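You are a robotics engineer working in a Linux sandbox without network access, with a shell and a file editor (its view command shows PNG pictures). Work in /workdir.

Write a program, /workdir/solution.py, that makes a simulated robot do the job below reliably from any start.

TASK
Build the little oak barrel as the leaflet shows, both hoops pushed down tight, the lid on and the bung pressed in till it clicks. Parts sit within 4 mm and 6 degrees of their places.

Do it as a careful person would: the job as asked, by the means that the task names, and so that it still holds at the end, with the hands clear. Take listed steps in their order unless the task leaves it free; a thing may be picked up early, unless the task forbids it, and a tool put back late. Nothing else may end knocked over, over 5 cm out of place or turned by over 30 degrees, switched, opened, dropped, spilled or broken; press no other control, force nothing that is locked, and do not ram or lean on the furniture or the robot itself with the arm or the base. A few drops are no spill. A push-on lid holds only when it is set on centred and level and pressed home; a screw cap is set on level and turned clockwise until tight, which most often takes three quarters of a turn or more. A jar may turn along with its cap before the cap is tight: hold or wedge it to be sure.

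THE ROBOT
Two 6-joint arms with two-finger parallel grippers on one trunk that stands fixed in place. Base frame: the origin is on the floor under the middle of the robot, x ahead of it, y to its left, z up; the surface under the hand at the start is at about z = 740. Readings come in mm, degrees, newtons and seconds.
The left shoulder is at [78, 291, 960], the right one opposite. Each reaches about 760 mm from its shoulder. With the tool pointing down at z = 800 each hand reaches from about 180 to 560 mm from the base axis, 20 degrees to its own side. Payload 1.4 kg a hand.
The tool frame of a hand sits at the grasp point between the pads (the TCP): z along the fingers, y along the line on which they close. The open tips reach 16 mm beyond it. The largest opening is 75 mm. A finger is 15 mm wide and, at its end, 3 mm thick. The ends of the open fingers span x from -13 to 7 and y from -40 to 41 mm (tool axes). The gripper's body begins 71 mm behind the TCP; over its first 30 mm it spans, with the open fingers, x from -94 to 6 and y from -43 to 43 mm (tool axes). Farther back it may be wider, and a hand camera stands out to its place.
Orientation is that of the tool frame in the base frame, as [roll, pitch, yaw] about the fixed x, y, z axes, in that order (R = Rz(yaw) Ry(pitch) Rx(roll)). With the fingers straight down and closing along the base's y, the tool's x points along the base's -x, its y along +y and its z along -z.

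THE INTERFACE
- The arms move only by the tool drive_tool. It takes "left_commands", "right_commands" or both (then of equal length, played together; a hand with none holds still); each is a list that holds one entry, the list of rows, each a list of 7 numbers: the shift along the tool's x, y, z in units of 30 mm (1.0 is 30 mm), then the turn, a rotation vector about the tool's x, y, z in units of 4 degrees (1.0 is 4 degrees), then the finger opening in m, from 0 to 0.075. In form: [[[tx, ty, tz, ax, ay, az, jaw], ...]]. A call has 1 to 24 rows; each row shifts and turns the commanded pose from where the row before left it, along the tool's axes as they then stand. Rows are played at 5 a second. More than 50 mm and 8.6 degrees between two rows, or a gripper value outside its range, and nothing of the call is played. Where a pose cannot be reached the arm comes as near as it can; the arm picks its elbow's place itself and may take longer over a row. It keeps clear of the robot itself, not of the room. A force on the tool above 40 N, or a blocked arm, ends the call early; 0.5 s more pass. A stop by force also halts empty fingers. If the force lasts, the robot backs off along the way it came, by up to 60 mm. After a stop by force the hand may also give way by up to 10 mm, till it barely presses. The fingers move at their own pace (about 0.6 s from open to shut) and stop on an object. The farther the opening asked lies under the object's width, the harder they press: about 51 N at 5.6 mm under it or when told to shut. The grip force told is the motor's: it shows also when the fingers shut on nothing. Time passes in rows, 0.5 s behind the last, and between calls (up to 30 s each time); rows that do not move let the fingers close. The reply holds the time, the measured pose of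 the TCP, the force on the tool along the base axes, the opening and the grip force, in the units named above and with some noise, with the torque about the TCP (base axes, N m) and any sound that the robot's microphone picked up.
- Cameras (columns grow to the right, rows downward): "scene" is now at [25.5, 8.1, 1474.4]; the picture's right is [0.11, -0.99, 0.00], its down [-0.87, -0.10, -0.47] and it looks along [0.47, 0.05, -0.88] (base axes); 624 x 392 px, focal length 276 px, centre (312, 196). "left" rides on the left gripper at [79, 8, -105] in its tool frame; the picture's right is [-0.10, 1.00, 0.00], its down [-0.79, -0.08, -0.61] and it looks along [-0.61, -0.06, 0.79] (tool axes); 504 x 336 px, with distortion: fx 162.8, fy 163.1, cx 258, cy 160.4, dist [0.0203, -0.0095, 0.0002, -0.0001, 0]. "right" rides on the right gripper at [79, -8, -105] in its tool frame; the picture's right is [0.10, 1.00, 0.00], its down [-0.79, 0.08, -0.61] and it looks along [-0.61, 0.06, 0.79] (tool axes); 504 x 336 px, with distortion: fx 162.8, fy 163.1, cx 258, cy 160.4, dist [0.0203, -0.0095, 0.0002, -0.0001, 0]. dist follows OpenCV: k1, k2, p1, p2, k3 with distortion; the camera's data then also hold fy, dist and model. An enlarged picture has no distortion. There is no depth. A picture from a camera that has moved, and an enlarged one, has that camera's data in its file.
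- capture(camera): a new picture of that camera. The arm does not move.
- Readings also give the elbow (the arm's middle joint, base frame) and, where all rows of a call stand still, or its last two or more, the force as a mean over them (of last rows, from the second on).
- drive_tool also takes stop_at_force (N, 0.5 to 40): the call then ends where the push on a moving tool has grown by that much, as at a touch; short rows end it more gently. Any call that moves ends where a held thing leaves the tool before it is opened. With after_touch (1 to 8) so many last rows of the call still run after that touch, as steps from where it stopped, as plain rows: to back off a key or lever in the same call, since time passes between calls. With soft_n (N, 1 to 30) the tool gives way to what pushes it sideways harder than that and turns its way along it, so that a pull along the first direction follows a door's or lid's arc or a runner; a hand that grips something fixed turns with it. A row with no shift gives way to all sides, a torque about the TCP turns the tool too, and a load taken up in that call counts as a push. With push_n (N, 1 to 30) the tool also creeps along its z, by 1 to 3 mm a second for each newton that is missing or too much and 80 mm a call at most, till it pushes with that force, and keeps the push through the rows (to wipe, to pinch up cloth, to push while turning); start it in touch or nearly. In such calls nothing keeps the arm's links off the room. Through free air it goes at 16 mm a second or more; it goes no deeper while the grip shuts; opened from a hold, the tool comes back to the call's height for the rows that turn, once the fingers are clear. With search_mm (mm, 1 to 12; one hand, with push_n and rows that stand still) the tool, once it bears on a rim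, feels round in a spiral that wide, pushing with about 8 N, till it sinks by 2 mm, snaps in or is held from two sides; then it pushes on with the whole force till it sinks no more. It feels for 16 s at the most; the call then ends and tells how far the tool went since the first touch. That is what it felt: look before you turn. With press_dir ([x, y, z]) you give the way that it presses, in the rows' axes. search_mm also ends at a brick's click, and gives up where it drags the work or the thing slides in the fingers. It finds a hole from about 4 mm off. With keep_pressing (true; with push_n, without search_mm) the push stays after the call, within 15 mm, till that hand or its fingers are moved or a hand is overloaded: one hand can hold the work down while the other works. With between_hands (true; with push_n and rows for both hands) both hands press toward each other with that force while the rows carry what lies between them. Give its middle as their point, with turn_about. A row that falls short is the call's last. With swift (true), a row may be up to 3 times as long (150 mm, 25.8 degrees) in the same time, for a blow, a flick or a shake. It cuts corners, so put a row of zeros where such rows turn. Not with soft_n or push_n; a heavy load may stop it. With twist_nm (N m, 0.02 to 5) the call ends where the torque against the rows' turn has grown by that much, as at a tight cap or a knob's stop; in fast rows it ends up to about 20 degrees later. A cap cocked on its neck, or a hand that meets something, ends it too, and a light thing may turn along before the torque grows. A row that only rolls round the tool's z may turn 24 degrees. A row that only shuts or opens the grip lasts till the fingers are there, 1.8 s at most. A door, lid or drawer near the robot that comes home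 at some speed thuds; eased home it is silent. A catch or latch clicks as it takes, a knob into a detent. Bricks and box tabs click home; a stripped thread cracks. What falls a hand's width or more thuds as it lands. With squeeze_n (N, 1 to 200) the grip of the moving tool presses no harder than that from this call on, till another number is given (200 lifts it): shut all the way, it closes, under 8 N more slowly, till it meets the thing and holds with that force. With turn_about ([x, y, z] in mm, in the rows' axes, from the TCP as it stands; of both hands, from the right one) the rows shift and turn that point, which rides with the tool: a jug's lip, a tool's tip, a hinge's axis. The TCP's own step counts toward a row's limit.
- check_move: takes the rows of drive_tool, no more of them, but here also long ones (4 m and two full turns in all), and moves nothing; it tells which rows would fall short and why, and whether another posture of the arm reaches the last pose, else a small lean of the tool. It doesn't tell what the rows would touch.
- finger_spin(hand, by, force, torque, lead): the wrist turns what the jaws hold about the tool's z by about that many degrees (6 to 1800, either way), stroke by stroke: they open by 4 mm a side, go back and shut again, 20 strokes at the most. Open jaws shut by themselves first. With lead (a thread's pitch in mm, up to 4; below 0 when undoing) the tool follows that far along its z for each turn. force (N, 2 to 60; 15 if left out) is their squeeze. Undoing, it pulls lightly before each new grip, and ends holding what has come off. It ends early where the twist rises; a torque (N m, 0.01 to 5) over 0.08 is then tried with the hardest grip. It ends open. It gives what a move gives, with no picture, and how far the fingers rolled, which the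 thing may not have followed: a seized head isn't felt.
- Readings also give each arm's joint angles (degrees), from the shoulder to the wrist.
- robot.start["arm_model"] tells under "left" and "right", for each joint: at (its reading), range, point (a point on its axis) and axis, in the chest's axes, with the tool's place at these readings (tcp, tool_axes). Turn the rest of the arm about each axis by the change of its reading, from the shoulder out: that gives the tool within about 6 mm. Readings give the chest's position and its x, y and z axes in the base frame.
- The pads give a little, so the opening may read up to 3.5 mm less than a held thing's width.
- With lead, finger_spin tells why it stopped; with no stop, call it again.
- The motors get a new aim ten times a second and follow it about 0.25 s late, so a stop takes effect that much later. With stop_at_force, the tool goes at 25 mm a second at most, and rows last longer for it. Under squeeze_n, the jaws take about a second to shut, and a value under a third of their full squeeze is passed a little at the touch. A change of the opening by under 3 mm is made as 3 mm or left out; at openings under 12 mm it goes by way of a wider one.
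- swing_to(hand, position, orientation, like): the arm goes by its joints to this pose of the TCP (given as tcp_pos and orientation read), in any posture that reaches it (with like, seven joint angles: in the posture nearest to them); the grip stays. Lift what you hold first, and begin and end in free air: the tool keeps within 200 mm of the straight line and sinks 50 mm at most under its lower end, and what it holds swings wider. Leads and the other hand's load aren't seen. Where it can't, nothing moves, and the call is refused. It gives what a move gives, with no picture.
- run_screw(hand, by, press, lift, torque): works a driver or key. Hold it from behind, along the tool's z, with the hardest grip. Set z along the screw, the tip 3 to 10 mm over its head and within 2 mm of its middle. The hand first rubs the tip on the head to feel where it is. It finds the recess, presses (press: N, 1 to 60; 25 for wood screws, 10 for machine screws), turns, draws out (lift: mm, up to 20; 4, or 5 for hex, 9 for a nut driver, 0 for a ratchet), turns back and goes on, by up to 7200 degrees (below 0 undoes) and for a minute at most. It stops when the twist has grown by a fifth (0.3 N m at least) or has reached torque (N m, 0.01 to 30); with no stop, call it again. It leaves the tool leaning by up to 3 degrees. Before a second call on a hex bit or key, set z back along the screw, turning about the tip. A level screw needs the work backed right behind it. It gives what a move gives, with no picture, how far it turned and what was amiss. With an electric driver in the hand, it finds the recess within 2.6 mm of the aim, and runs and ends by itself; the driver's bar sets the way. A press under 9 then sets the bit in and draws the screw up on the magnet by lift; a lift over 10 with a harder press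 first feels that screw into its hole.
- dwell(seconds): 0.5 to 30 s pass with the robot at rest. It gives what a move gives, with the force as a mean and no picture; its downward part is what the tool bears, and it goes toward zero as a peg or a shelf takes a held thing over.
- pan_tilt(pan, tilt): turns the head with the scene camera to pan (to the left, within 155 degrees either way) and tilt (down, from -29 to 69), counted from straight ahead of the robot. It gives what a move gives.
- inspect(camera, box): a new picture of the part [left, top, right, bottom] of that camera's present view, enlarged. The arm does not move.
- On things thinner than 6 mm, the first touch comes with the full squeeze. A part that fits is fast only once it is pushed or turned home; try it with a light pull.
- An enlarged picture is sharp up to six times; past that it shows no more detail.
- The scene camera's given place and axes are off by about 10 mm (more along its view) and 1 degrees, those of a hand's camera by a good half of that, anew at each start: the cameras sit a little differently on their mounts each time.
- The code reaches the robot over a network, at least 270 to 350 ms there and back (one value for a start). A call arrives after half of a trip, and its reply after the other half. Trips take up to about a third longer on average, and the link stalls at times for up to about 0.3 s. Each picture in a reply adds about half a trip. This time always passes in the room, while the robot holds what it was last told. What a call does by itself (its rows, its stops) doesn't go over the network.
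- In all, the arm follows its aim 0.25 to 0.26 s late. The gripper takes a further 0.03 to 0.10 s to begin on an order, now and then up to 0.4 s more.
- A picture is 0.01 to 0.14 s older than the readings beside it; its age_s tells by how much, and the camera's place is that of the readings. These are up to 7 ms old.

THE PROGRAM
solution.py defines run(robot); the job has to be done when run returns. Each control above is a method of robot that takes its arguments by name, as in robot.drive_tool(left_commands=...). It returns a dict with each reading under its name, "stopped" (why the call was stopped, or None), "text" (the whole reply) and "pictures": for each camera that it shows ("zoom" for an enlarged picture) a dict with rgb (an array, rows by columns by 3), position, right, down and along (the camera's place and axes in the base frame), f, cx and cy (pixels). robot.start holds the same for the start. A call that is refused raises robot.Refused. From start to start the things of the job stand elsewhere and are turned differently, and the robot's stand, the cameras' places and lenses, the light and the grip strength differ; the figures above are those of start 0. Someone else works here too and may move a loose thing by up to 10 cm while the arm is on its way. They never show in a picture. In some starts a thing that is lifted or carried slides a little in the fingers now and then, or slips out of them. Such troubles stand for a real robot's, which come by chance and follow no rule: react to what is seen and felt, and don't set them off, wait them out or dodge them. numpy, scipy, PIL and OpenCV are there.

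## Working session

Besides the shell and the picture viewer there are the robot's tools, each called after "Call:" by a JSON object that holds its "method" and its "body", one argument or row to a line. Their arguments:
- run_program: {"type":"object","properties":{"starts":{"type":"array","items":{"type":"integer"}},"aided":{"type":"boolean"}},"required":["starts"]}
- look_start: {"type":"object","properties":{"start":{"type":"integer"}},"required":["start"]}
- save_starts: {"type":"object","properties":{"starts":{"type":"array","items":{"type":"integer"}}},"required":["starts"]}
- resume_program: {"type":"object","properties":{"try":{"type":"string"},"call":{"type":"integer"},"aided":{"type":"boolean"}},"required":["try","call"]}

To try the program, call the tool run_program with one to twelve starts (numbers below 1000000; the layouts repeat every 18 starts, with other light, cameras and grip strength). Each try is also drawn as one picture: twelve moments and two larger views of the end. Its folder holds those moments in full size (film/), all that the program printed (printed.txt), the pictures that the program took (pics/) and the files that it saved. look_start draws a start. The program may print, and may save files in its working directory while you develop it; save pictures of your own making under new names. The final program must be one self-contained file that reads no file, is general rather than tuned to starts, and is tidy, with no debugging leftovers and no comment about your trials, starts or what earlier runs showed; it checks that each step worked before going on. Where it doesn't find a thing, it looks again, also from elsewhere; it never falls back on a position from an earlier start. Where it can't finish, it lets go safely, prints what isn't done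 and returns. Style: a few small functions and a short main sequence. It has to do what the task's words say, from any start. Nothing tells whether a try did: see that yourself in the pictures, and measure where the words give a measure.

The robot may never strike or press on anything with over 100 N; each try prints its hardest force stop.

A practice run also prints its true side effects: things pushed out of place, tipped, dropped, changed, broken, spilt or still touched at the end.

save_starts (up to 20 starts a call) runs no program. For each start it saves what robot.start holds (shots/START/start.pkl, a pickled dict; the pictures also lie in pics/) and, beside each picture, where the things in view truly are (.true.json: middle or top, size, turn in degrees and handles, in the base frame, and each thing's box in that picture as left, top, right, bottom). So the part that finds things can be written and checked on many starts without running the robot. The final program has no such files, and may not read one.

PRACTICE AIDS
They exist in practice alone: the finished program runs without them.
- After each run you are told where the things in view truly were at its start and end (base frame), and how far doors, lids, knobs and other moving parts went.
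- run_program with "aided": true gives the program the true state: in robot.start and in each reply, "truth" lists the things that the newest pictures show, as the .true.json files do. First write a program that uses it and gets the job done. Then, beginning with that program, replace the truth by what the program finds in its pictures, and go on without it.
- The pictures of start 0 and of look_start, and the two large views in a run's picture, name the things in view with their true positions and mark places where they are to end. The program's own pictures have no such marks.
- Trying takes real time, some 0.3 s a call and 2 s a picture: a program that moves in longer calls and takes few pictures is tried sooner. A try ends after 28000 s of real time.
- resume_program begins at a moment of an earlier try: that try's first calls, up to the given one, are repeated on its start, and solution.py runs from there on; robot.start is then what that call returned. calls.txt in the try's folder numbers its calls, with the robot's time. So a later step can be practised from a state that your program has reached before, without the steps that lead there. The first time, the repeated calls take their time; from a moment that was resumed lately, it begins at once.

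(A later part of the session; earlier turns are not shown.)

```bash
cd /workdir/dev; cat job.py
```

```text
RIM = {'large hoop': (59.4, 17), 'small hoop': (54, 16.2)}


def holding(world, name, T):
    """The hand's pose that brings the part it holds to T."""
    return T @ inv(world.local[name])


def by_end(world, name):
    """Whether a stave is held by its end."""
    return abs(world.local[name][2, 2]) > .8


def missing(world):
    return [n for n in PARTS if n not in world.parent]


def tilt(T):
    return np.degrees(np.arccos(min(T[2, 2], 1)))


def in_place(world, name):
    """Whether a part sits in the barrel as it should."""
    base, z = PLACES.get(name, ('foot', 0))
    if world.parent.get(name) != base:
        return False
    T = inv(seat(slot(world, name)) if name in STAVES else shift(z=z)) @ world.local[name]
    return np.linalg.norm(T[:3, 3]) < (4.5 if name in STAVES else 3.5) and tilt(T) < 4.5


def rest_hands(rig):
    rig.swing(**{h: route(rig.world, h, rest(h), rig.jaw[h]) for h in SIDE})


def survey(rig):
    """Checks the parts with the head camera, and looks for those that are missing, if need be also with the hands' cameras."""
    w = rig.world
    rig.swing(**{h: route(w, h, rest(h) if w.on(h) else down(150, 560 * s, 990, 70 * s, 10), rig.jaw[h]) for h, s in SIDE.items()})
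    rig.note(rig.robot.pan_tilt(pan=0, tilt=62))
    rig.picture('scene')
    views = [rig.picture('scene', [(x, y + d, 750) for x in (160, 720) for d in (-200, 200)], 0) for y in (-430, 430, 0)]
    if w.on('foot') and follow_barrel(w, views[-1]) < .3:
        for name in w.on('lid') + w.on('foot'):
            w.parent.pop(name)
        rig.pressed.clear()
    loose = w.on(None) + w.on('foot') * ('large hoop' not in w.on('foot'))
    nearest = {n: nearest_view(w, views, 'scene', w.pose(n)[:3, 3]) for n in loose}
    for view in views:
        for name, share in w.see(view, 'scene', [n for n in loose if nearest[n] is view]).items():
            if share is not None and share < (.2 if w.parent[name] else .5) and not w.on(name):
                w.parent.pop(name)
    for name in missing(w):
        find(w, views, 'scene', name)
    rest_hands(rig)
    for hand, spot in ((h, s) for s in ((440, 190, 950, -50), (300, 260, 1000, 20)) for h in SIDE):
        if missing(w) and not w.on(hand):
            rig.go(hand, mirrored(down(*spot), SIDE[hand]))
            view = rig.picture(hand + ' camera')
            rig.study(view, hand + ' camera')
            for name in missing(w):
                find(w, [view], hand + ' camera', name)
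            rig.go(hand, rest(hand))


def calibrate(rig):
    """Lets each hand's camera see its fingers and the parts from a few sides."""
    for jaw, spot in ((75, (330, 330, 920, 0, 0)), (14, (380, 170, 880, -30, 15)), (75, (300, 400, 870, 35, -10))):
        rig.jaw = {h: jaw for h in SIDE}
        rig.swing(**{h: mirrored(down(*spot), s) for h, s in SIDE.items()})
        for h in SIDE:
            rig.look(h + ' camera')
    rest_hands(rig)


def regard(rig, name, *others):
    """Looks at a part in the hand, which may have slid between the fingers. Returns the shares found of all outlines."""
    w, camera = rig.world, rig.world.parent[name] + ' camera'
    L = inv(w.local[name])
    view = rig.picture(camera, np.concatenate([w.points(n) for n in (name, *others)]))
    for spread in ([2, .1, 2, .3, 2, .3], [8, .3, 8, 1.5, 8, 1.5]):
        w.loosen(name, spread, L[:3, :3], L[:3, 3])
        if (w.fit(view, camera, [name])[2][name] or 0) > .72:
            break
    shares = rig.study(view, camera)
    if shares[name] is not None and shares[name] < .4:
        raise Trouble(f'the {kind_of(name)} has slipped')
    return shares


def regard_over_barrel(rig, name):
    w = rig.world
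    if name == 'bung':
        shares = {'lid': rig.look(w.parent[name] + ' camera', 'lid', name)}
    else:
        shares = regard(rig, name, 'foot')
    if max(shares.get(n) or 0 for n in ['foot', *w.on('foot')]) < .4:
        raise Trouble('the barrel is not where it was')


def close_on(rig, hand, name, gap):
    if abs(rig.grip(hand, 0) - gap) > min(3, .7 * gap):
        raise Trouble(f'no proper grip on the {kind_of(name)}')
    rig.gripped[hand] = gap
    rig.world.attach(name, hand)
    rig.world.lifted.add(name)


def take(rig, name, free, hand, grip):
    """Grips a part that lies on the table, and lifts it, leaning away from the barrel."""
    if free < -6:
        raise Trouble(f'the {kind_of(name)} is out of reach')
    w, kind, camera = rig.world, kind_of(name), hand + ' camera'
    rig.jaw[hand] = opening(kind, grip)
    rig.go(hand, shift(z=70) @ w.pose(name) @ grip)
    rig.check(camera, name)
    rig.slide(hand, shift(z=26) @ w.pose(name) @ grip)
    rig.check(camera, name)
    rig.lower(hand, shift(z=1) @ w.pose(name) @ grip, 15, mm=5)
    close_on(rig, hand, name, width(kind, grip))
    w.loosen(name, [1.5, 1.5, 1.5, 3, 3, 3], pivot=grip[:3, 3])
    near = distance(part_balls(w, [name]), part_balls(w, w.on('foot'))) < 25
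    rig.slide(hand, shift(*near * 20 * unit((w.pose(name) - SITE)[:2, 3]), 70) @ w.pose(hand))
    regard(rig, name)


def put_down(rig, name, goal):
    w, hand, kind = rig.world, rig.world.parent[name], kind_of(name)
    rig.go(hand, holding(w, name, shift(z=50) @ goal))
    regard(rig, name)
    rig.slide(hand, holding(w, name, shift(z=10) @ goal))
    rig.lower(hand, holding(w, name, goal), 10)
    rig.grip(hand, opening(kind, inv(w.local[name])))
    w.put(name, goal, table_spread(kind, 4))
    rig.slide(hand, shift(z=70) @ w.pose(hand))
    rig.check(hand + ' camera', name)
    rig.go(hand, rest(hand))


def put_aside(rig, name):
    w = rig.world
    if w.parent[name] is None:
        y = w.pose(name)[1, 3]
        middle = np.median([w.pose(n)[1, 3] for n in STAVES if n in w.parent]) if name in STAVES and abs(y) < 70 else 0
        choice = choose_grip(w, name, ['left' if y > middle else 'right'])
        take(rig, name, *(choice if choice[0] > 6 else choose_grip(w, name, awkward=True)))
    put_down(rig, name, free_spot(w, name))


def fetch(rig, name, hands=SIDE, goals=()):
    """Gets a part into a hand, so that it can be brought to one of the goals. One that lies badly is moved or turned over first."""
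    w = rig.world
    if name not in w.parent:
        raise Trouble(f'the {kind_of(name)} is missing')
    for _ in range(3):
        if w.parent[name] is None:
            choice = choose_grip(w, name, hands, goals)
            take(rig, name, *(choice if choice[0] > 6 else choose_grip(w, name, awkward=True)))
        if name not in STAVES and reversed_grip(inv(w.local[name])):
            hand_over(rig, name, grips(kind_of(name)))
        hand, grip = w.parent[name], inv(w.local[name])
        if abs(grip[2, 3]) < 20 or by_end(w, name) if name in STAVES else max(room(hand, G @ grip, 30, NOTHING) for G in goals) > 3:
            return
        put_down(rig, name, free_spot(w, name))
        hands = SIDE
    raise Trouble(f'no good grip on the {kind_of(name)}')


def in_the_way(world):
    """The parts that would be in the barrel's way, or out of reach behind it."""
    held = [n for n in PARTS[1:] if world.parent.get(n) in SIDE]
    return held or [n for n in world.on(None) if n != 'foot' and min(
        distance(part_balls(world, [n]), BARREL), choose_grip(world, n, extra=BARREL)[0]) < 12]


def set_foot(rig):
    """Sets the foot where both hands reach all round it, with a corner toward the robot."""
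    w, goal = rig.world, SITE @ turn('z', 22.5)
    for name in in_the_way(w):
        put_aside(rig, name)
    if 'foot' in w.on(None):
        w.turn_over('foot', turn('z', -45 * np.floor(heading(w.pose('foot')[:3, 0]) / 45)))
    fetch(rig, 'foot', goals=[goal])
    put_down(rig, 'foot', goal)


def hand_over(rig, name, wanted):
    """Passes a part to the other hand, which takes it with one of the wanted grips."""
    w, kind, giver, held = rig.world, kind_of(name), rig.world.parent[name], inv(rig.world.local[name])
    taker, (place, grip) = OTHER[giver], meeting(w, name, wanted)
    rig.jaw[taker] = opening(kind, grip)
    rig.go(giver, holding(w, name, place))
    regard(rig, name)
    rig.go(taker, w.pose(name) @ backed(grip, 75))
    rig.look(taker + ' camera', name)
    rig.slide(taker, w.pose(name) @ backed(grip, 38))
    rig.check(taker + ' camera', name)
    rig.slide(taker, w.pose(name) @ grip, mm=8)
    close_on(rig, taker, name, width(kind, grip))
    w.loosen(name, [1, 1, 1, 1.2, 1.5, 1.5], pivot=apply(grip, (0, 0, 9)))
    rig.grip(giver, opening(kind, held) + 4)
    rig.slide(giver, w.pose(giver) @ shift(z=-50), mm=20)
    rig.look(giver + ' camera', name)
    rig.look(taker + ' camera', name)
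    rig.go(giver, rest(giver))


def insert(rig, name, azimuth):
    w, hand = rig.world, rig.world.parent[name]
    camera = hand + ' camera'
    at = lambda out, up, a=azimuth: holding(w, name, w.pose('foot') @ seat(a, out, up))
    rig.go(hand, at(40, 45), [at(70, 60, azimuth + d) for d in (-30, 30, -60, 60)])
    regard_over_barrel(rig, name)
    rig.slide(hand, at(14, 30), mm=10)
    rig.look(camera, 'foot', name)
    rig.slide(hand, at(3.5, 28), mm=5)
    rig.look(camera, 'foot', name)
    rig.slide(hand, at(3.3, 25), at(3, 14), at(1.5, 6), mm=3, stop_at_force=10)
    rig.lower(hand, at(.5, -.5), 8, mm=2)
    rig.grip(hand, 28)
    w.attach(name, 'foot')
    w.loosen('foot', [.5, .5, 0, 0, 0, .3])
    for n in w.on('foot'):
        w.loosen(n, [.5, .5, .3, .7, 1, .7], pivot=HEEL)
    rig.slide(hand, shift(*45 * (w.pose(name) @ turn('y', -13))[:3, 2]) @ w.pose(hand), mm=10)
    if (rig.look(camera, name, 'foot') or 0) < .4 or not in_place(w, name):
        raise Trouble('the stave does not stand in the groove')
    rig.go(hand, rest(hand))


def stand_stave(rig):
    """Picks a stave up, passes it to the other hand, which takes it by its end, and stands it in the groove."""
    w = rig.world
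    loose = lambda hand: [n for n in w.on(None) if n in STAVES and w.pose(n)[1, 3] * SIDE[hand] > 0]
    hand = max(SIDE, key=lambda h: len(loose(h)))
    names = [n for n in STAVES if w.parent.get(n) in SIDE] or sorted(loose(hand), key=lambda n: abs(w.pose(n)[1, 3]))
    if not names:
        raise Trouble('a stave is missing')
    name = next((n for n in names if w.parent[n] or choose_grip(w, n, awkward=True)[0] > 6), names[0])
    fetch(rig, name, [hand])
    giver = OTHER[w.parent[name]] if by_end(w, name) else w.parent[name]
    azimuth = next_slot(w, giver, len(loose(giver)) + 1)
    if not by_end(w, name):
        over = w.pose('foot') @ seat(azimuth, 40, 45)
        grip = max((mirrored(face_grip(way), SIDE[giver]) for way in (1, -1)), key=lambda g: margin(OTHER[giver], over @ g))
        if w.local[name][0, 2] > 0:
            w.turn_over(name, turn('x', 180))
        hand_over(rig, name, [grip])
    insert(rig, name, azimuth)


def bring(rig, name, z, step):
    """Holds a part a little over its place, z above its base and turned by a multiple of step. Returns the hand, and its pose by height."""
    w, base = rig.world, PLACES[name][0]
    place = lambda yaw, up=0: w.pose(base) @ shift(z=z + up) @ turn('z', yaw)
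    fetch(rig, name, goals=[place(yaw) for yaw in range(0, 360, 45)])
    hand = w.parent[name]
    if name == 'bung':
        rig.go(hand, down(330, 150 * SIDE[hand], 970))
        regard(rig, name)
        w.turn_over(name, turn('z', heading(inv(w.local[name])[:3, 1]) - 90))
    yaw = max(range(0, 360, step), key=lambda a: room(hand, holding(w, name, place(a)), 30, NOTHING))
    at = lambda up: holding(w, name, place(yaw, up))
    rig.go(hand, at(42))
    regard_over_barrel(rig, name)
    rig.look('scene', base, name)
    rig.slide(hand, at(17), mm=8)
    rig.look(hand + ' camera', name, base)
    return hand, at


def leave(rig, hand, name, spread):
    """Lifts the hand off a part in the barrel, and measures how that sits."""
    w = rig.world
    w.loosen(name, spread)
    rig.slide(hand, shift(z=45) @ w.pose(hand))
    rig.look(hand + ' camera', name)
    rig.go(hand, rest(hand))
    rig.look('scene', name, 'foot')


def place_hoop(rig, name):
    w = rig.world
    hand, at = bring(rig, name, TOP - (5 if name == 'large hoop' else 2.5), 15)
    rig.slide(hand, at(9), mm=3)
    rig.lower(hand, at(1), 8)
    rig.grip(hand, 12)
    w.put(name, w.pose('foot') @ shift(z=PLACES[name][1] + 1), [0] * 6, 'foot')
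    for n in STAVES:
        w.put(n, w.pose('foot') @ seat(slot(w, n), lean=0), [.3, .3, .2, .2, .2, .2], 'foot')
    leave(rig, hand, name, [1, 1, 5, 3, 3, 0])


def press_rim(rig, name, yaw):
    """Presses a hoop toward its level seat with a fingertip of each hand, on opposite sides. Returns whether both bore on it."""
    w, (r, h) = rig.world, RIM[name]
    rig.jaw = {hand: 30 for hand in SIDE}

    def tip(hand, out, up, seated=False):
        T = w.pose('foot') @ shift(z=PLACES[name][1]) if seated else w.pose(name)
        rim = apply(T @ turn('z', yaw - heading(T[:3, 0])), (0, SIDE[hand] * r, h))
        return shift(*rim) @ turn('z', yaw) @ mirrored(shift(0, out, up) @ turn('x', -8) @ turn('y', 180) @ shift(-1, 17.5, -16), SIDE[hand])

    def both(*steps, mm, **options):
        return rig.play({hand: rig.path(hand, [tip(hand, *s) for s in steps], True, mm) for hand in SIDE}, **options)

    def look():
        for hand in SIDE:
            rig.look(hand + ' camera', name)

    rig.swing(**{hand: route(w, hand, tip(hand, 12, 36), 30) for hand in SIDE})
    both((1.5, 9), mm=10)
    look()
    both((0, 6), mm=2)
    both((-.3, 2), (-.6, -1), (-2.5, -10, True), mm=1.5, stop_at_force=26, settle=3)
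    bore = all((w.pose(hand) - tip(hand, 0, -7, True))[2, 3] > 0 > (w.pose(hand) - tip(hand, 0, 1))[2, 3] for hand in SIDE)
    both((2, 6), (12, 36), mm=12)
    w.loosen('foot', [2, 2, 0, 0, 0, 1.5])
    w.loosen(name, [.3, .3, 2, 2, 2, 0])
    look()
    return bore


def press_hoop(rig, name):
    w, good = rig.world, 0
    for k in range(5):
        level = tilt(w.local[name]) < 2.5
        if good >= 2 and level:
            break
        good += press_rim(rig, name, 35 * (-1) ** k if level else np.clip(heading(w.pose(name)[:3, 2]) % 180 - 90, -35, 35))
    rest_hands(rig)
    rig.look('scene', name, 'foot')
    if not good or not in_place(w, name):
        raise Trouble(f'the {name} is not tight')


def place_lid(rig, name):
    hand, at = bring(rig, name, PLACES[name][1], 45)
    rig.slide(hand, at(11), mm=3)
    rig.lower(hand, at(0), 10, mm=2)
    rig.grip(hand, 24)
    rig.world.attach(name, 'foot')
    leave(rig, hand, name, [1, 1, 1.5, 1, 1, 1])


def push(rig, hand, goal):
    """Pushes down past a goal with some 25 N, and eases off. Returns whether a snap was heard."""
    snap = 'snap' in str(rig.slide(hand, shift(z=-15) @ goal, mm=1.5, stop_at_force=28, settle=3).get('heard'))
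    if not rig.reply['stopped']:
        rig.slide(hand, shift(z=(rig.world.pose(hand) - goal)[2, 3] + 14) @ rig.world.pose(hand), mm=5)
    return snap


def press_top(rig, name, height, jaw):
    """Presses on the top of a part with both fingertips of one hand. Returns whether a snap was heard."""
    w = rig.world
    top = lambda grip, up: w.pose(name) @ shift(z=height + up) @ grip
    options = [(h, pinch(way, pitch)) for pitch in (0, 12, 24) for h in SIDE for way in (1, -1)]
    hand, grip = max(options, key=lambda o: min(15, *(room(o[0], top(o[1], up), jaw, NOTHING) for up in (0, 45))))
    rig.jaw[hand] = jaw
    rig.go(hand, top(grip, 35))
    rig.look(hand + ' camera', 'lid')
    rig.slide(hand, top(grip, 8), mm=10)
    snap = push(rig, hand, top(grip, 0))
    w.loosen('lid', [.7, .7, .5, .3, .3, .5])
    leave(rig, hand, name, [.5, .5, 2, 1.5, 1.5, 0])
    return snap


def press_lid(rig, name):
    press_top(rig, name, 29.6, 62)
    if not in_place(rig.world, name):
        raise Trouble('the lid is not home')


def place_bung(rig, name):
    w = rig.world
    hand, at = bring(rig, name, PLACES[name][1], 180)
    rig.slide(hand, at(13), mm=2)
    rig.look(hand + ' camera', name, 'lid')
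    rig.lower(hand, at(5.5), 10, mm=1.5)
    snap = push(rig, hand, at(0))
    rig.grip(hand, 42)
    w.put(name, w.pose('lid') @ shift(z=PLACES[name][1]), [0] * 6, 'lid')
    if snap:
        rig.pressed.add(name)
    w.loosen('lid', [1, 1, .5, .3, .3, .5])
    leave(rig, hand, name, [.3, .3, 2, 1, 1, 0])


def press_bung(rig, name):
    if not press_top(rig, name, 30, 8):
        raise Trouble('the bung has not clicked')


FITTING = {'large hoop': (place_hoop, press_hoop), 'small hoop': (place_hoop, press_hoop), 'lid': (place_lid, press_lid), 'bung': (place_bung, press_bung)}


def undone(rig):
    """What is still to do, in the leaflet's order."""
    w = rig.world
    on_site = w.parent.get('foot', 0) is None and (w.on('foot') or np.linalg.norm(to_vec(inv(SITE) @ w.pose('foot'))[:3]) < 20 and 'foot' in w.lifted)
    return ['foot'] * (not on_site) + ['staves'] * bool(free_slots(w)) + [n for n in FITTING if n not in rig.pressed]


def do_step(rig, step):
    w = rig.world
    if step == 'foot':
        set_foot(rig)
    elif step == 'staves':
        stand_stave(rig)
    elif w.parent.get(step) != PLACES[step][0]:
        FITTING[step][0](rig, step)
    else:
        FITTING[step][1](rig, step)
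        rig.pressed.add(step)


def let_go(rig, hand):
    """Lowers what a hand holds to the table, and leaves it there."""
    for name in rig.world.on(hand):
        rig.go(hand, rest(hand))
        rig.slide(hand, shift(z=TABLE - rig.world.points(name)[:, 2].min()) @ rest(hand), mm=5, stop_at_force=8)
        rig.grip(hand, 75)
        rig.world.parent.pop(name)
        rig.slide(hand, rest(hand))


def recover(rig):
    """Draws the hands back, and takes stock."""
    w = rig.world
    for hand in SIDE:
        if w.on(hand) and rig.grip(hand, 0) < .4 * rig.gripped[hand]:
            w.parent.pop(w.on(hand)[0])
        if not w.on(hand) and rig.jaw[hand] < 1:
            rig.grip(hand, min(w.gap[hand] + 16, 75))
    for hand in sorted(SIDE, key=lambda h: len(w.on(h))):
        back = shift(z=60) @ w.pose(hand) if w.on(hand) else w.pose(hand) @ shift(z=-50)
        if margin(hand, back) > 0:
            rig.slide(hand, back)
    rest_hands(rig)
    for hand, name in [(h, n) for h in SIDE for n in w.on(h)]:
        try:
            regard(rig, name)
        except Trouble:
            let_go(rig, hand)
    survey(rig)


def build(rig):
    """Works through the steps, taking stock after each one that goes wrong, and at the end."""
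    failures, shaken = 0, False
    while failures < 6:
        try:
            if shaken or not undone(rig):
                recover(rig)
            if not undone(rig):
                break
            do_step(rig, undone(rig)[0])
            failures, shaken = max(failures - 1, 0), False
        except (Trouble, rig.robot.Refused) as trouble:
            print(f'Trying again: {trouble}')
            failures, shaken = failures + 1, True
```

```bash
cd /workdir/dev; cat rig.py world.py parts.py
```

```text
class Trouble(Exception):
    """A step that didn't work."""


class Rig:
    """The robot, moved and read in true coordinates."""

    def __init__(self, robot):
        self.robot, self.world, self.jaw = robot, World(), {h: 75. for h in SIDE}
        self.gripped, self.pressed = {}, set()
        self.lens = {c: dict(p, size=np.array(p['rgb'].shape[1::-1]), cast=colour_cast(p['rgb'])) for c, p in robot.start['pictures'].items()}
        self.note(robot.start)

    def note(self, reply):
        self.reply = reply
        self.read = {h: pose(Rot.from_euler('xyz', reply[h + '_orientation'], degrees=True).as_matrix(), reply[h + '_tcp_pos']) for h in SIDE}
        for h in SIDE:
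            q = ik(h, self.read[h])
            told = np.delete(reply[h + '_joint angles'], 2)
            self.world.moved(h, q if q is not None and np.abs(q - told).max() < 1 else told, reply[h + '_finger_gap'])
        return reply

    def play(self, paths, settle=1, **options):
        """Takes the hands through lists of read poses, one for each row."""
        n = max(map(len, paths.values())) + settle
        rows = {}
        for h, path in paths.items():
            path = [self.read[h], *path]
            path += path[-1:] * (n + 1 - len(path))
            rows[h] = [[*map(float, to_vec(inv(a) @ b) / [30, 30, 30, 4, 4, 4]), self.jaw[h] / 1000] for a, b in zip(path, path[1:])]
        for i in range(0, n, 24):
            reply = self.note(self.robot.drive_tool(**{h + '_commands': [r[i:i + 24]] for h, r in rows.items()}, **options))
            if reply['stopped']:
                if 'stop_at_force' in options and 'left the tool' not in reply['stopped']:
                    break
                raise Trouble(reply['stopped'])
        return reply

    def path(self, hand, goals, straight=False, mm=40., deg=7.5):
        """Read poses that lead through true poses, by the joints or in straight lines."""
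        A, out = self.read[hand], []
        for goal in goals:
            B = self.world.reading_for(hand, goal)
            qa, qb = ik(hand, A), ik(hand, B)
            if qb is None:
                raise Trouble(f'the {hand} hand cannot reach {goal[:3, 3].round()}')
            at = (lambda t: between(A, B, t)) if straight or qa is None else (lambda t: fk(hand, qa + (qb - qa) * t))
            fine = [at(t) for t in np.linspace(0, 1, 9)]
            steps = np.array([to_vec(inv(a) @ b) for a, b in zip(fine, fine[1:])])
            n = int(8 * max(np.linalg.norm(steps[:, :3], axis=1).max() / mm, np.linalg.norm(steps[:, 3:], axis=1).max() / deg)) + 1
            out += [at((i + 1) / n) for i in range(n)]
            A = B
        return out

    def swing(self, **goals):
        return self.play({h: self.path(h, g if isinstance(g, list) else [g]) for h, g in goals.items()})

    def go(self, hand, goal, vias=()):
        return self.swing(**{hand: route(self.world, hand, goal, self.jaw[hand], vias)})

    def slide(self, hand, *goals, mm=15., deg=4., **options):
        return self.play({hand: self.path(hand, goals, True, mm, deg)}, **options)

    def lower(self, hand, goal, force, mm=3):
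        """Lowers a hand gently to a goal, and makes sure that nothing stopped it short."""
        for _ in range(2):
            self.slide(hand, shift(z=-1) @ goal, mm=mm, stop_at_force=force)
            if self.world.pose(hand)[2, 3] < goal[2, 3] + 3:
                return
        raise Trouble(f'something is in the way of the {hand} hand')

    def grip(self, hand, jaw):
        """Opens or shuts the fingers, a second time if a jolt stopped them. Returns their gap."""
        self.jaw[hand] = jaw
        try:
            self.play({hand: []}, settle=3)
        except Trouble:
            self.play({hand: []}, settle=3)
        return self.world.gap[hand]

    def picture(self, camera, points=None, border=10):
        """An enlarged picture of the part of a camera's view that holds the points."""
        lens = self.lens[camera.split()[0]]
        low, high = np.zeros(2), lens['size']
        if points is not None:
            c = apply(inv(self.world.pose(camera)), points)
            uv = lens['f'] * c[:, :2] / np.maximum(c[:, 2:], 1) + (lens['cx'], lens['cy'])
            low, high = np.clip(uv.min(0) - border, 0, lens['size']), np.clip(uv.max(0) + border, 0, lens['size'])
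        half = lens['size'] / 2 * np.clip(((high - low) / lens['size']).max(), 1 / 6, .98)
        middle = np.clip((low + high) / 2, half, lens['size'] - half)
        pic = self.robot.inspect(camera=camera.split()[0], box=[*map(float, middle - half), *map(float, middle + half)])['pictures']['zoom']
        if camera == 'scene':
            self.world.head = pose(np.c_[pic['right'], pic['down'], pic['along']], pic['position'])
        return View(pic, lens['cast'])

    def look(self, camera, *names, border=10):
        """Looks at some parts (or with none, at the whole view) and updates all that is in the picture. Returns the share found of the first, if it shows."""
        view = self.picture(camera, np.concatenate([self.world.points(n) for n in names]) if names else None, border)
        shares = self.study(view, camera)
        return shares[names[0]] if names else None

    def study(self, view, camera):
        empty = [h for h in SIDE if not self.world.on(h)]
        return self.world.see(view, camera, [*self.world.parent, *empty])

    def check(self, camera, name):
        """Makes sure that a part is where it is thought to be; a loose one that isn't is looked for at once."""
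        share, loose = self.look(camera, name), self.world.parent[name] is None
        if loose if share is None else share < .5:
            if loose:
                self.world.parent.pop(name)
                find(self.world, [self.picture(camera)], camera, name)
            raise Trouble(f'the {kind_of(name)} is not where it was')

JOINT_AXES = 'zyyyxz'


def joint_steps(hand, q):
    s = SIDE[hand]
    return [turn('z', -s * q[0]), shift(20) @ turn('y', q[1]), shift(z=264) @ turn('y', q[2]),
            shift(-60, 0, 245) @ turn('y', q[3]), shift(z=74) @ turn('x', s * (90 - q[4])), turn('z', -s * q[5])]


class World:
    """Where everything truly is: one Kalman filter over the errors of the arms and cameras and the poses of the parts."""

    def __init__(self):
        self.local, self.parent, self.slot, self.P = {}, {}, {}, np.zeros((0, 0))
        self.q, self.gap, self.head, self.lifted = {}, {}, np.eye(4), set()
        self.mat, self.leaflet = None, np.zeros((0, 4))
        self.add('scene', np.eye(4), [8, 8, 12, 1, 1, 1])
        for hand in SIDE:
            self.add(hand + ' base', np.eye(4), [8, 8, 8, 1, 1, 1])
            for i, axis in enumerate(JOINT_AXES):
                self.add(f'{hand} {i}', np.eye(4), [1, 1, 1] + [2 if a == axis else .2 for a in 'xyz'])
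            self.add(hand + ' play', np.eye(4), PLAY)
            self.add(hand + ' camera', np.eye(4), [5, 5, 8, .8, .8, .8])

    def add(self, name, T, spread, axes=np.eye(3)):
        if name not in self.slot:
            self.slot[name] = slice(len(self.P), len(self.P) + 6)
            self.P = np.pad(self.P, (0, 6))
        self.local[name] = T
        self.P[self.slot[name]] = self.P[:, self.slot[name]] = 0
        self.loosen(name, spread, axes)

    def loosen(self, name, spread, axes=np.eye(3), pivot=(0, 0, 0)):
        A = np.block([[axes, np.radians(np.cross(pivot, axes.T).T)], [0 * axes, axes]]) * spread
        self.P[self.slot[name], self.slot[name]] += A @ A.T

    def put(self, name, T, spread, parent=None):
        """Sets a part at the pose T, with that spread along and about the base's axes, riding on parent."""
        self.add(name, inv(self.pose(parent)) @ T, spread, T[:3, :3].T)
        self.parent[name] = parent

    def turn_over(self, name, D):
        """Gives a symmetric part the frame that lies turned by D from its present one."""
        A = np.kron(np.eye(2), D[:3, :3].T)
        self.P[self.slot[name]] = A @ self.P[self.slot[name]]
        self.P[:, self.slot[name]] = self.P[:, self.slot[name]] @ A.T
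        self.local[name] = self.local[name] @ D

    def attach(self, name, parent):
        """Lets a part ride on another thing from now on, keeping what is known of where it is."""
        (T, old), (N, new) = self.chain(name), self.chain(parent)
        rows = np.zeros((6, len(self.P)))
        for sign, frames in ((1, old), (-1, new)):
            for frame, F in frames:
                D = inv(T) @ F
                R, lever = D[:3, :3], np.radians(np.cross(D[:3, 3], D[:3, :3].T).T)
                rows[:, self.slot[frame]] += sign * np.block([[R, lever], [0 * R, R]])
        self.P[self.slot[name]] = rows @ self.P
        self.P[:, self.slot[name]] = self.P @ rows.T
        self.local[name], self.parent[name] = inv(N) @ T, parent

    def moved(self, hand, q, gap):
        keep = np.exp(-(np.abs(q - self.q.get(hand, q)).max() / 40) ** .7)
        name = hand + ' play'
        self.local[name] = from_vec(keep * to_vec(self.local[name]))
        self.P[self.slot[name]] *= keep
        self.P[:, self.slot[name]] *= keep
        self.loosen(name, np.sqrt(1 - keep ** 2) * np.array(PLAY))
        self.q[hand], self.gap[hand] = q, gap

    def chain(self, name, q=None):
        """The pose of a hand, camera or part, and the uncertain frames that it hangs on."""
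        if name is None:
            return np.eye(4), []
        if name in SIDE:
            steps = list(zip([f'{name} {i}' for i in range(6)], joint_steps(name, self.q[name] if q is None else q)))
            steps.insert(4, (name + ' play', np.eye(4)))
            T, frames = np.eye(4), []
            for frame, step in [(name + ' base', shift(60, 300 * SIDE[name], 960))] + steps:
                T = T @ step @ self.local[frame]
                frames.append((frame, T))
            return T @ shift(44, 0, 166.3), frames
        if name == 'scene':
            T, frames = self.head, []
        elif name.endswith(' camera'):
            T, frames = self.chain(name[:-7])
            T = T @ cam_in_tool(name[:-7])
        else:
            T, frames = self.chain(self.parent[name])
        T = T @ self.local[name]
        return T, frames + [(name, T)]

    def pose(self, name):
        return self.chain(name)[0]

    def points(self, name):
        return apply(self.pose(name), POINTS[kind_of(name)])

    def on(self, parent):
        return [n for n, p in self.parent.items() if p == parent]

    def reading_for(self, hand, T):
        """The pose that the hand must read to be truly at T."""
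        R = T
        for _ in range(3):
            q = ik(hand, R)
            if q is None:
                break
            R = R @ inv(self.chain(hand, q)[0]) @ T
        return R

    def things(self, sought):
        """All meshes with their poses and the frames they hang on, those sought first."""
        out = []
        for name in list(sought) + [n for n in [*self.parent, *SIDE] if n not in sought]:
            T, frames = self.chain(name)
            if name in SIDE:
                out += [(name, mesh, T @ shift(y=s * self.gap[name] / 2), frames) for s, mesh in FINGERS.items()]
            else:
                out += [(name, mesh, T, frames) for mesh in SHAPES[kind_of(name)]]
        for hand in SIDE:
            frames = dict(self.chain(hand)[1])
            out += [(None, mesh, frames[f'{hand} {i}'], []) for i, mesh in LIMBS]
        return out

    def measure(self, view, camera, sought):
        """The visible outline points of the things sought, their owners, and how they shift with each unknown."""
        C, own = self.chain(camera)
        things = self.things(sought)
        E = edges(view, [(m, inv(C) @ T) for _, m, T, _ in things], sum(t[0] in sought for t in things))
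        J = np.zeros((len(E), len(self.P)))
        for k, (_, _, T, frames) in enumerate(things):
            on = E[:, 0] == k
            if not on.any():
                continue
            P = apply(T, E[on, 1:4])
            c, n = apply(inv(C), P), E[on, 6:8]
            g = np.c_[n, -(n * c[:, :2]).sum(1) / c[:, 2]] * view.f / c[:, 2:] @ C[:3, :3].T
            for sign, group in ((1, frames), (-1, own)):
                for name, F in group:
                    a = g @ F[:3, :3]
                    J[on, self.slot[name]] += sign * np.c_[a, np.radians(np.cross(apply(inv(F), P), a))]
        return E, np.array([things[int(k)][0] for k in E[:, 0]]), J

    def fit(self, view, camera, sought, reach=None):
        """Lays the outlines on the picture. Returns the new frames and covariance, and the share of each outline found."""
        before, x, P = dict(self.local), np.zeros(len(self.P)), self.P
        for last in range(14):
            E, owner, J = self.measure(view, camera, sought)
            if len(E) < 10:
                break
            if reach is None:
                reach = np.clip(2.5 * np.percentile(np.sqrt((J @ self.P * J).sum(1)), 80), 6, 70)
            d = match(view, E, reach)
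            ok = np.isfinite(d)
            used = np.abs(J).max(0) > 1e-9
            A, d, step = J[ok][:, used], d[ok], np.zeros(len(x))
            for scale in np.geomspace(reach, max(reach / 6, .5), 6):
                w = (1 + ((d - A @ step[used]) / scale) ** 2) ** -2 / max(reach / 2, 1.5) ** 2
                H = A.T @ (A * w[:, None])
                gain = self.P[:, used] @ np.linalg.inv(np.eye(len(H)) + H @ self.P[np.ix_(used, used)])
                step = gain @ (A.T @ (w * (d + A @ x[used]))) - x
            x, P = x + step, self.P - gain @ H @ self.P[used]
            self.local = {n: T @ from_vec(x[self.slot[n]]) for n, T in before.items()}
            if reach <= 3:
                break
            reach = max(reach * .65, 3)
        E, owner, _ = self.measure(view, camera, sought)
        good, counts = (np.abs(match(view, E, 3)) < 1.2, telling(view, E)) if len(E) else np.zeros((2, 0), bool)
        share = {n: good[counts & (owner == n)].mean() if (counts & (owner == n)).sum() >= 12 else None for n in sought}
        after, self.local = self.local, before
        return after, (P + P.T) / 2, share

    def see(self, view, camera, sought, least=.5):
        """Updates the filter from a picture, leaving out the things that aren't where they were thought. Returns the shares found."""
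        sought, shares = list(sought), {}
        while sought:
            local, P, share = self.fit(view, camera, sought)
            shares.update(share)
            poor = [n for n in sought if share[n] is not None and share[n] < least]
            if not poor:
                self.local, self.P = local, P
                break
            sought = [n for n in sought if n not in poor]
        return shares

def stave_radius(z):
    return 64 - 12 * (z / 80) ** 2


def loft(rings, material):
    rings = np.array(rings, float)
    return Mesh([0 * rings[0] + rings[0].mean(0), *rings, 0 * rings[0] + rings[-1].mean(0)], material)


def stave_meshes():
    """A stave, with x outward and z along it, and its charred inside."""
    a = np.radians(np.linspace(-22.5, 22.5, 7))
    wood, char = [], []
    for z in (-80, -69, -58.5, -44, -30.5, -15, 0, 15, 30.5, 44, 58.5, 69, 80):
        inner = np.interp(abs(z), [30.5, 58.5], [51.5, 42]) * np.array([(1, np.tan(a[-1])), (1, -np.tan(a[-1]))])
        wood.append(np.c_[np.r_[stave_radius(z) * np.c_[np.cos(a), np.sin(a)], inner] - (53, 0), np.full(9, z)])
        char.append(wood[-1][[-2, -1, -1, -2]] - np.outer([.2, .2, .1, .1], [1, 0, 0]))
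    return [loft(wood, WOOD), loft(char[2:-2], DARK)]


SHAPES = {
    'stave': stave_meshes(),
    'foot': [lathe([(0, 0), (54, 0), (60, 25), (58.5, 25), (53.2, 4), (0, 4)], IRON), lathe([(0, 4.5), (41.7, 4.5), (41.7, 25.4), (0, 25.4)], WOOD, sides=8)],
    'large hoop': [lathe([(62.1, 0), (64.2, 0), (61.5, 17), (59.4, 17)], IRON)],
    'small hoop': [lathe([(58.3, 0), (60.3, 0), (56.1, 16.2), (54, 16.2)], IRON)],
    'lid': [lathe([(12, 0), (39, 0), (40, 7), (52.2, 7), (52.2, 15.4), (12, 15.4)], WOOD), lathe([(0, -1), (12, -1), (12, 0), (0, 0)], DARK),
            *(block((s * 32.2 - 5.3, -31.4, 15.4), (s * 32.2 + 5.3, 31.4, 29.6), WOOD) for s in (1, -1))],
    'bung': [lathe([(0, 0), (10, 0), (11.4, 2), (11.5, 10.8), (14.5, 10.8), (15.5, 28), (13.9, 30), (0, 30)], WOOD, 32)],
}
POINTS = {kind: np.unique(np.concatenate([m.V[:, ::-(-m.V.shape[1] // 24)].reshape(-1, 3) for m in meshes if m.material != DARK]), axis=0) for kind, meshes in SHAPES.items()}
PLAY = [1, 1, 1, .25, .25, .25]


def finger(side):
    rows = ((16, -4.5, 6.4, .1, 2.5, 1.5), (13, -6.7, 7, 0, 3.1, 2.5), (1, -17.2, 7.2, 0, 5.2, 5), (-12, -28.7, 7.8, .8, 7.2, 12),
            (-30, -44, 9.6, 1.8, 12.7, 22), (-45, -58, 11, 2.5, 18, 28))
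    return loft([np.array([(a, i, z), (b, i, z), (b, t, z), (a, u, z)]) * (1, side, 1) for z, a, b, i, t, u in rows], IRON)


FINGERS = {s: finger(s) for s in (1, -1)}
LIMBS = [(1, block((-40, -45, 0), (40, 45, 290), HIDDEN)), (2, block((-95, -40, -30), (-20, 40, 250), HIDDEN)),
         (3, block((-35, -40, -35), (75, 40, 110), HIDDEN)), (5, block((-35, -35, 0), (35, 35, 90), HIDDEN)),
         (5, block((-50, -50, 85), (48, 50, 112), HIDDEN))]
```

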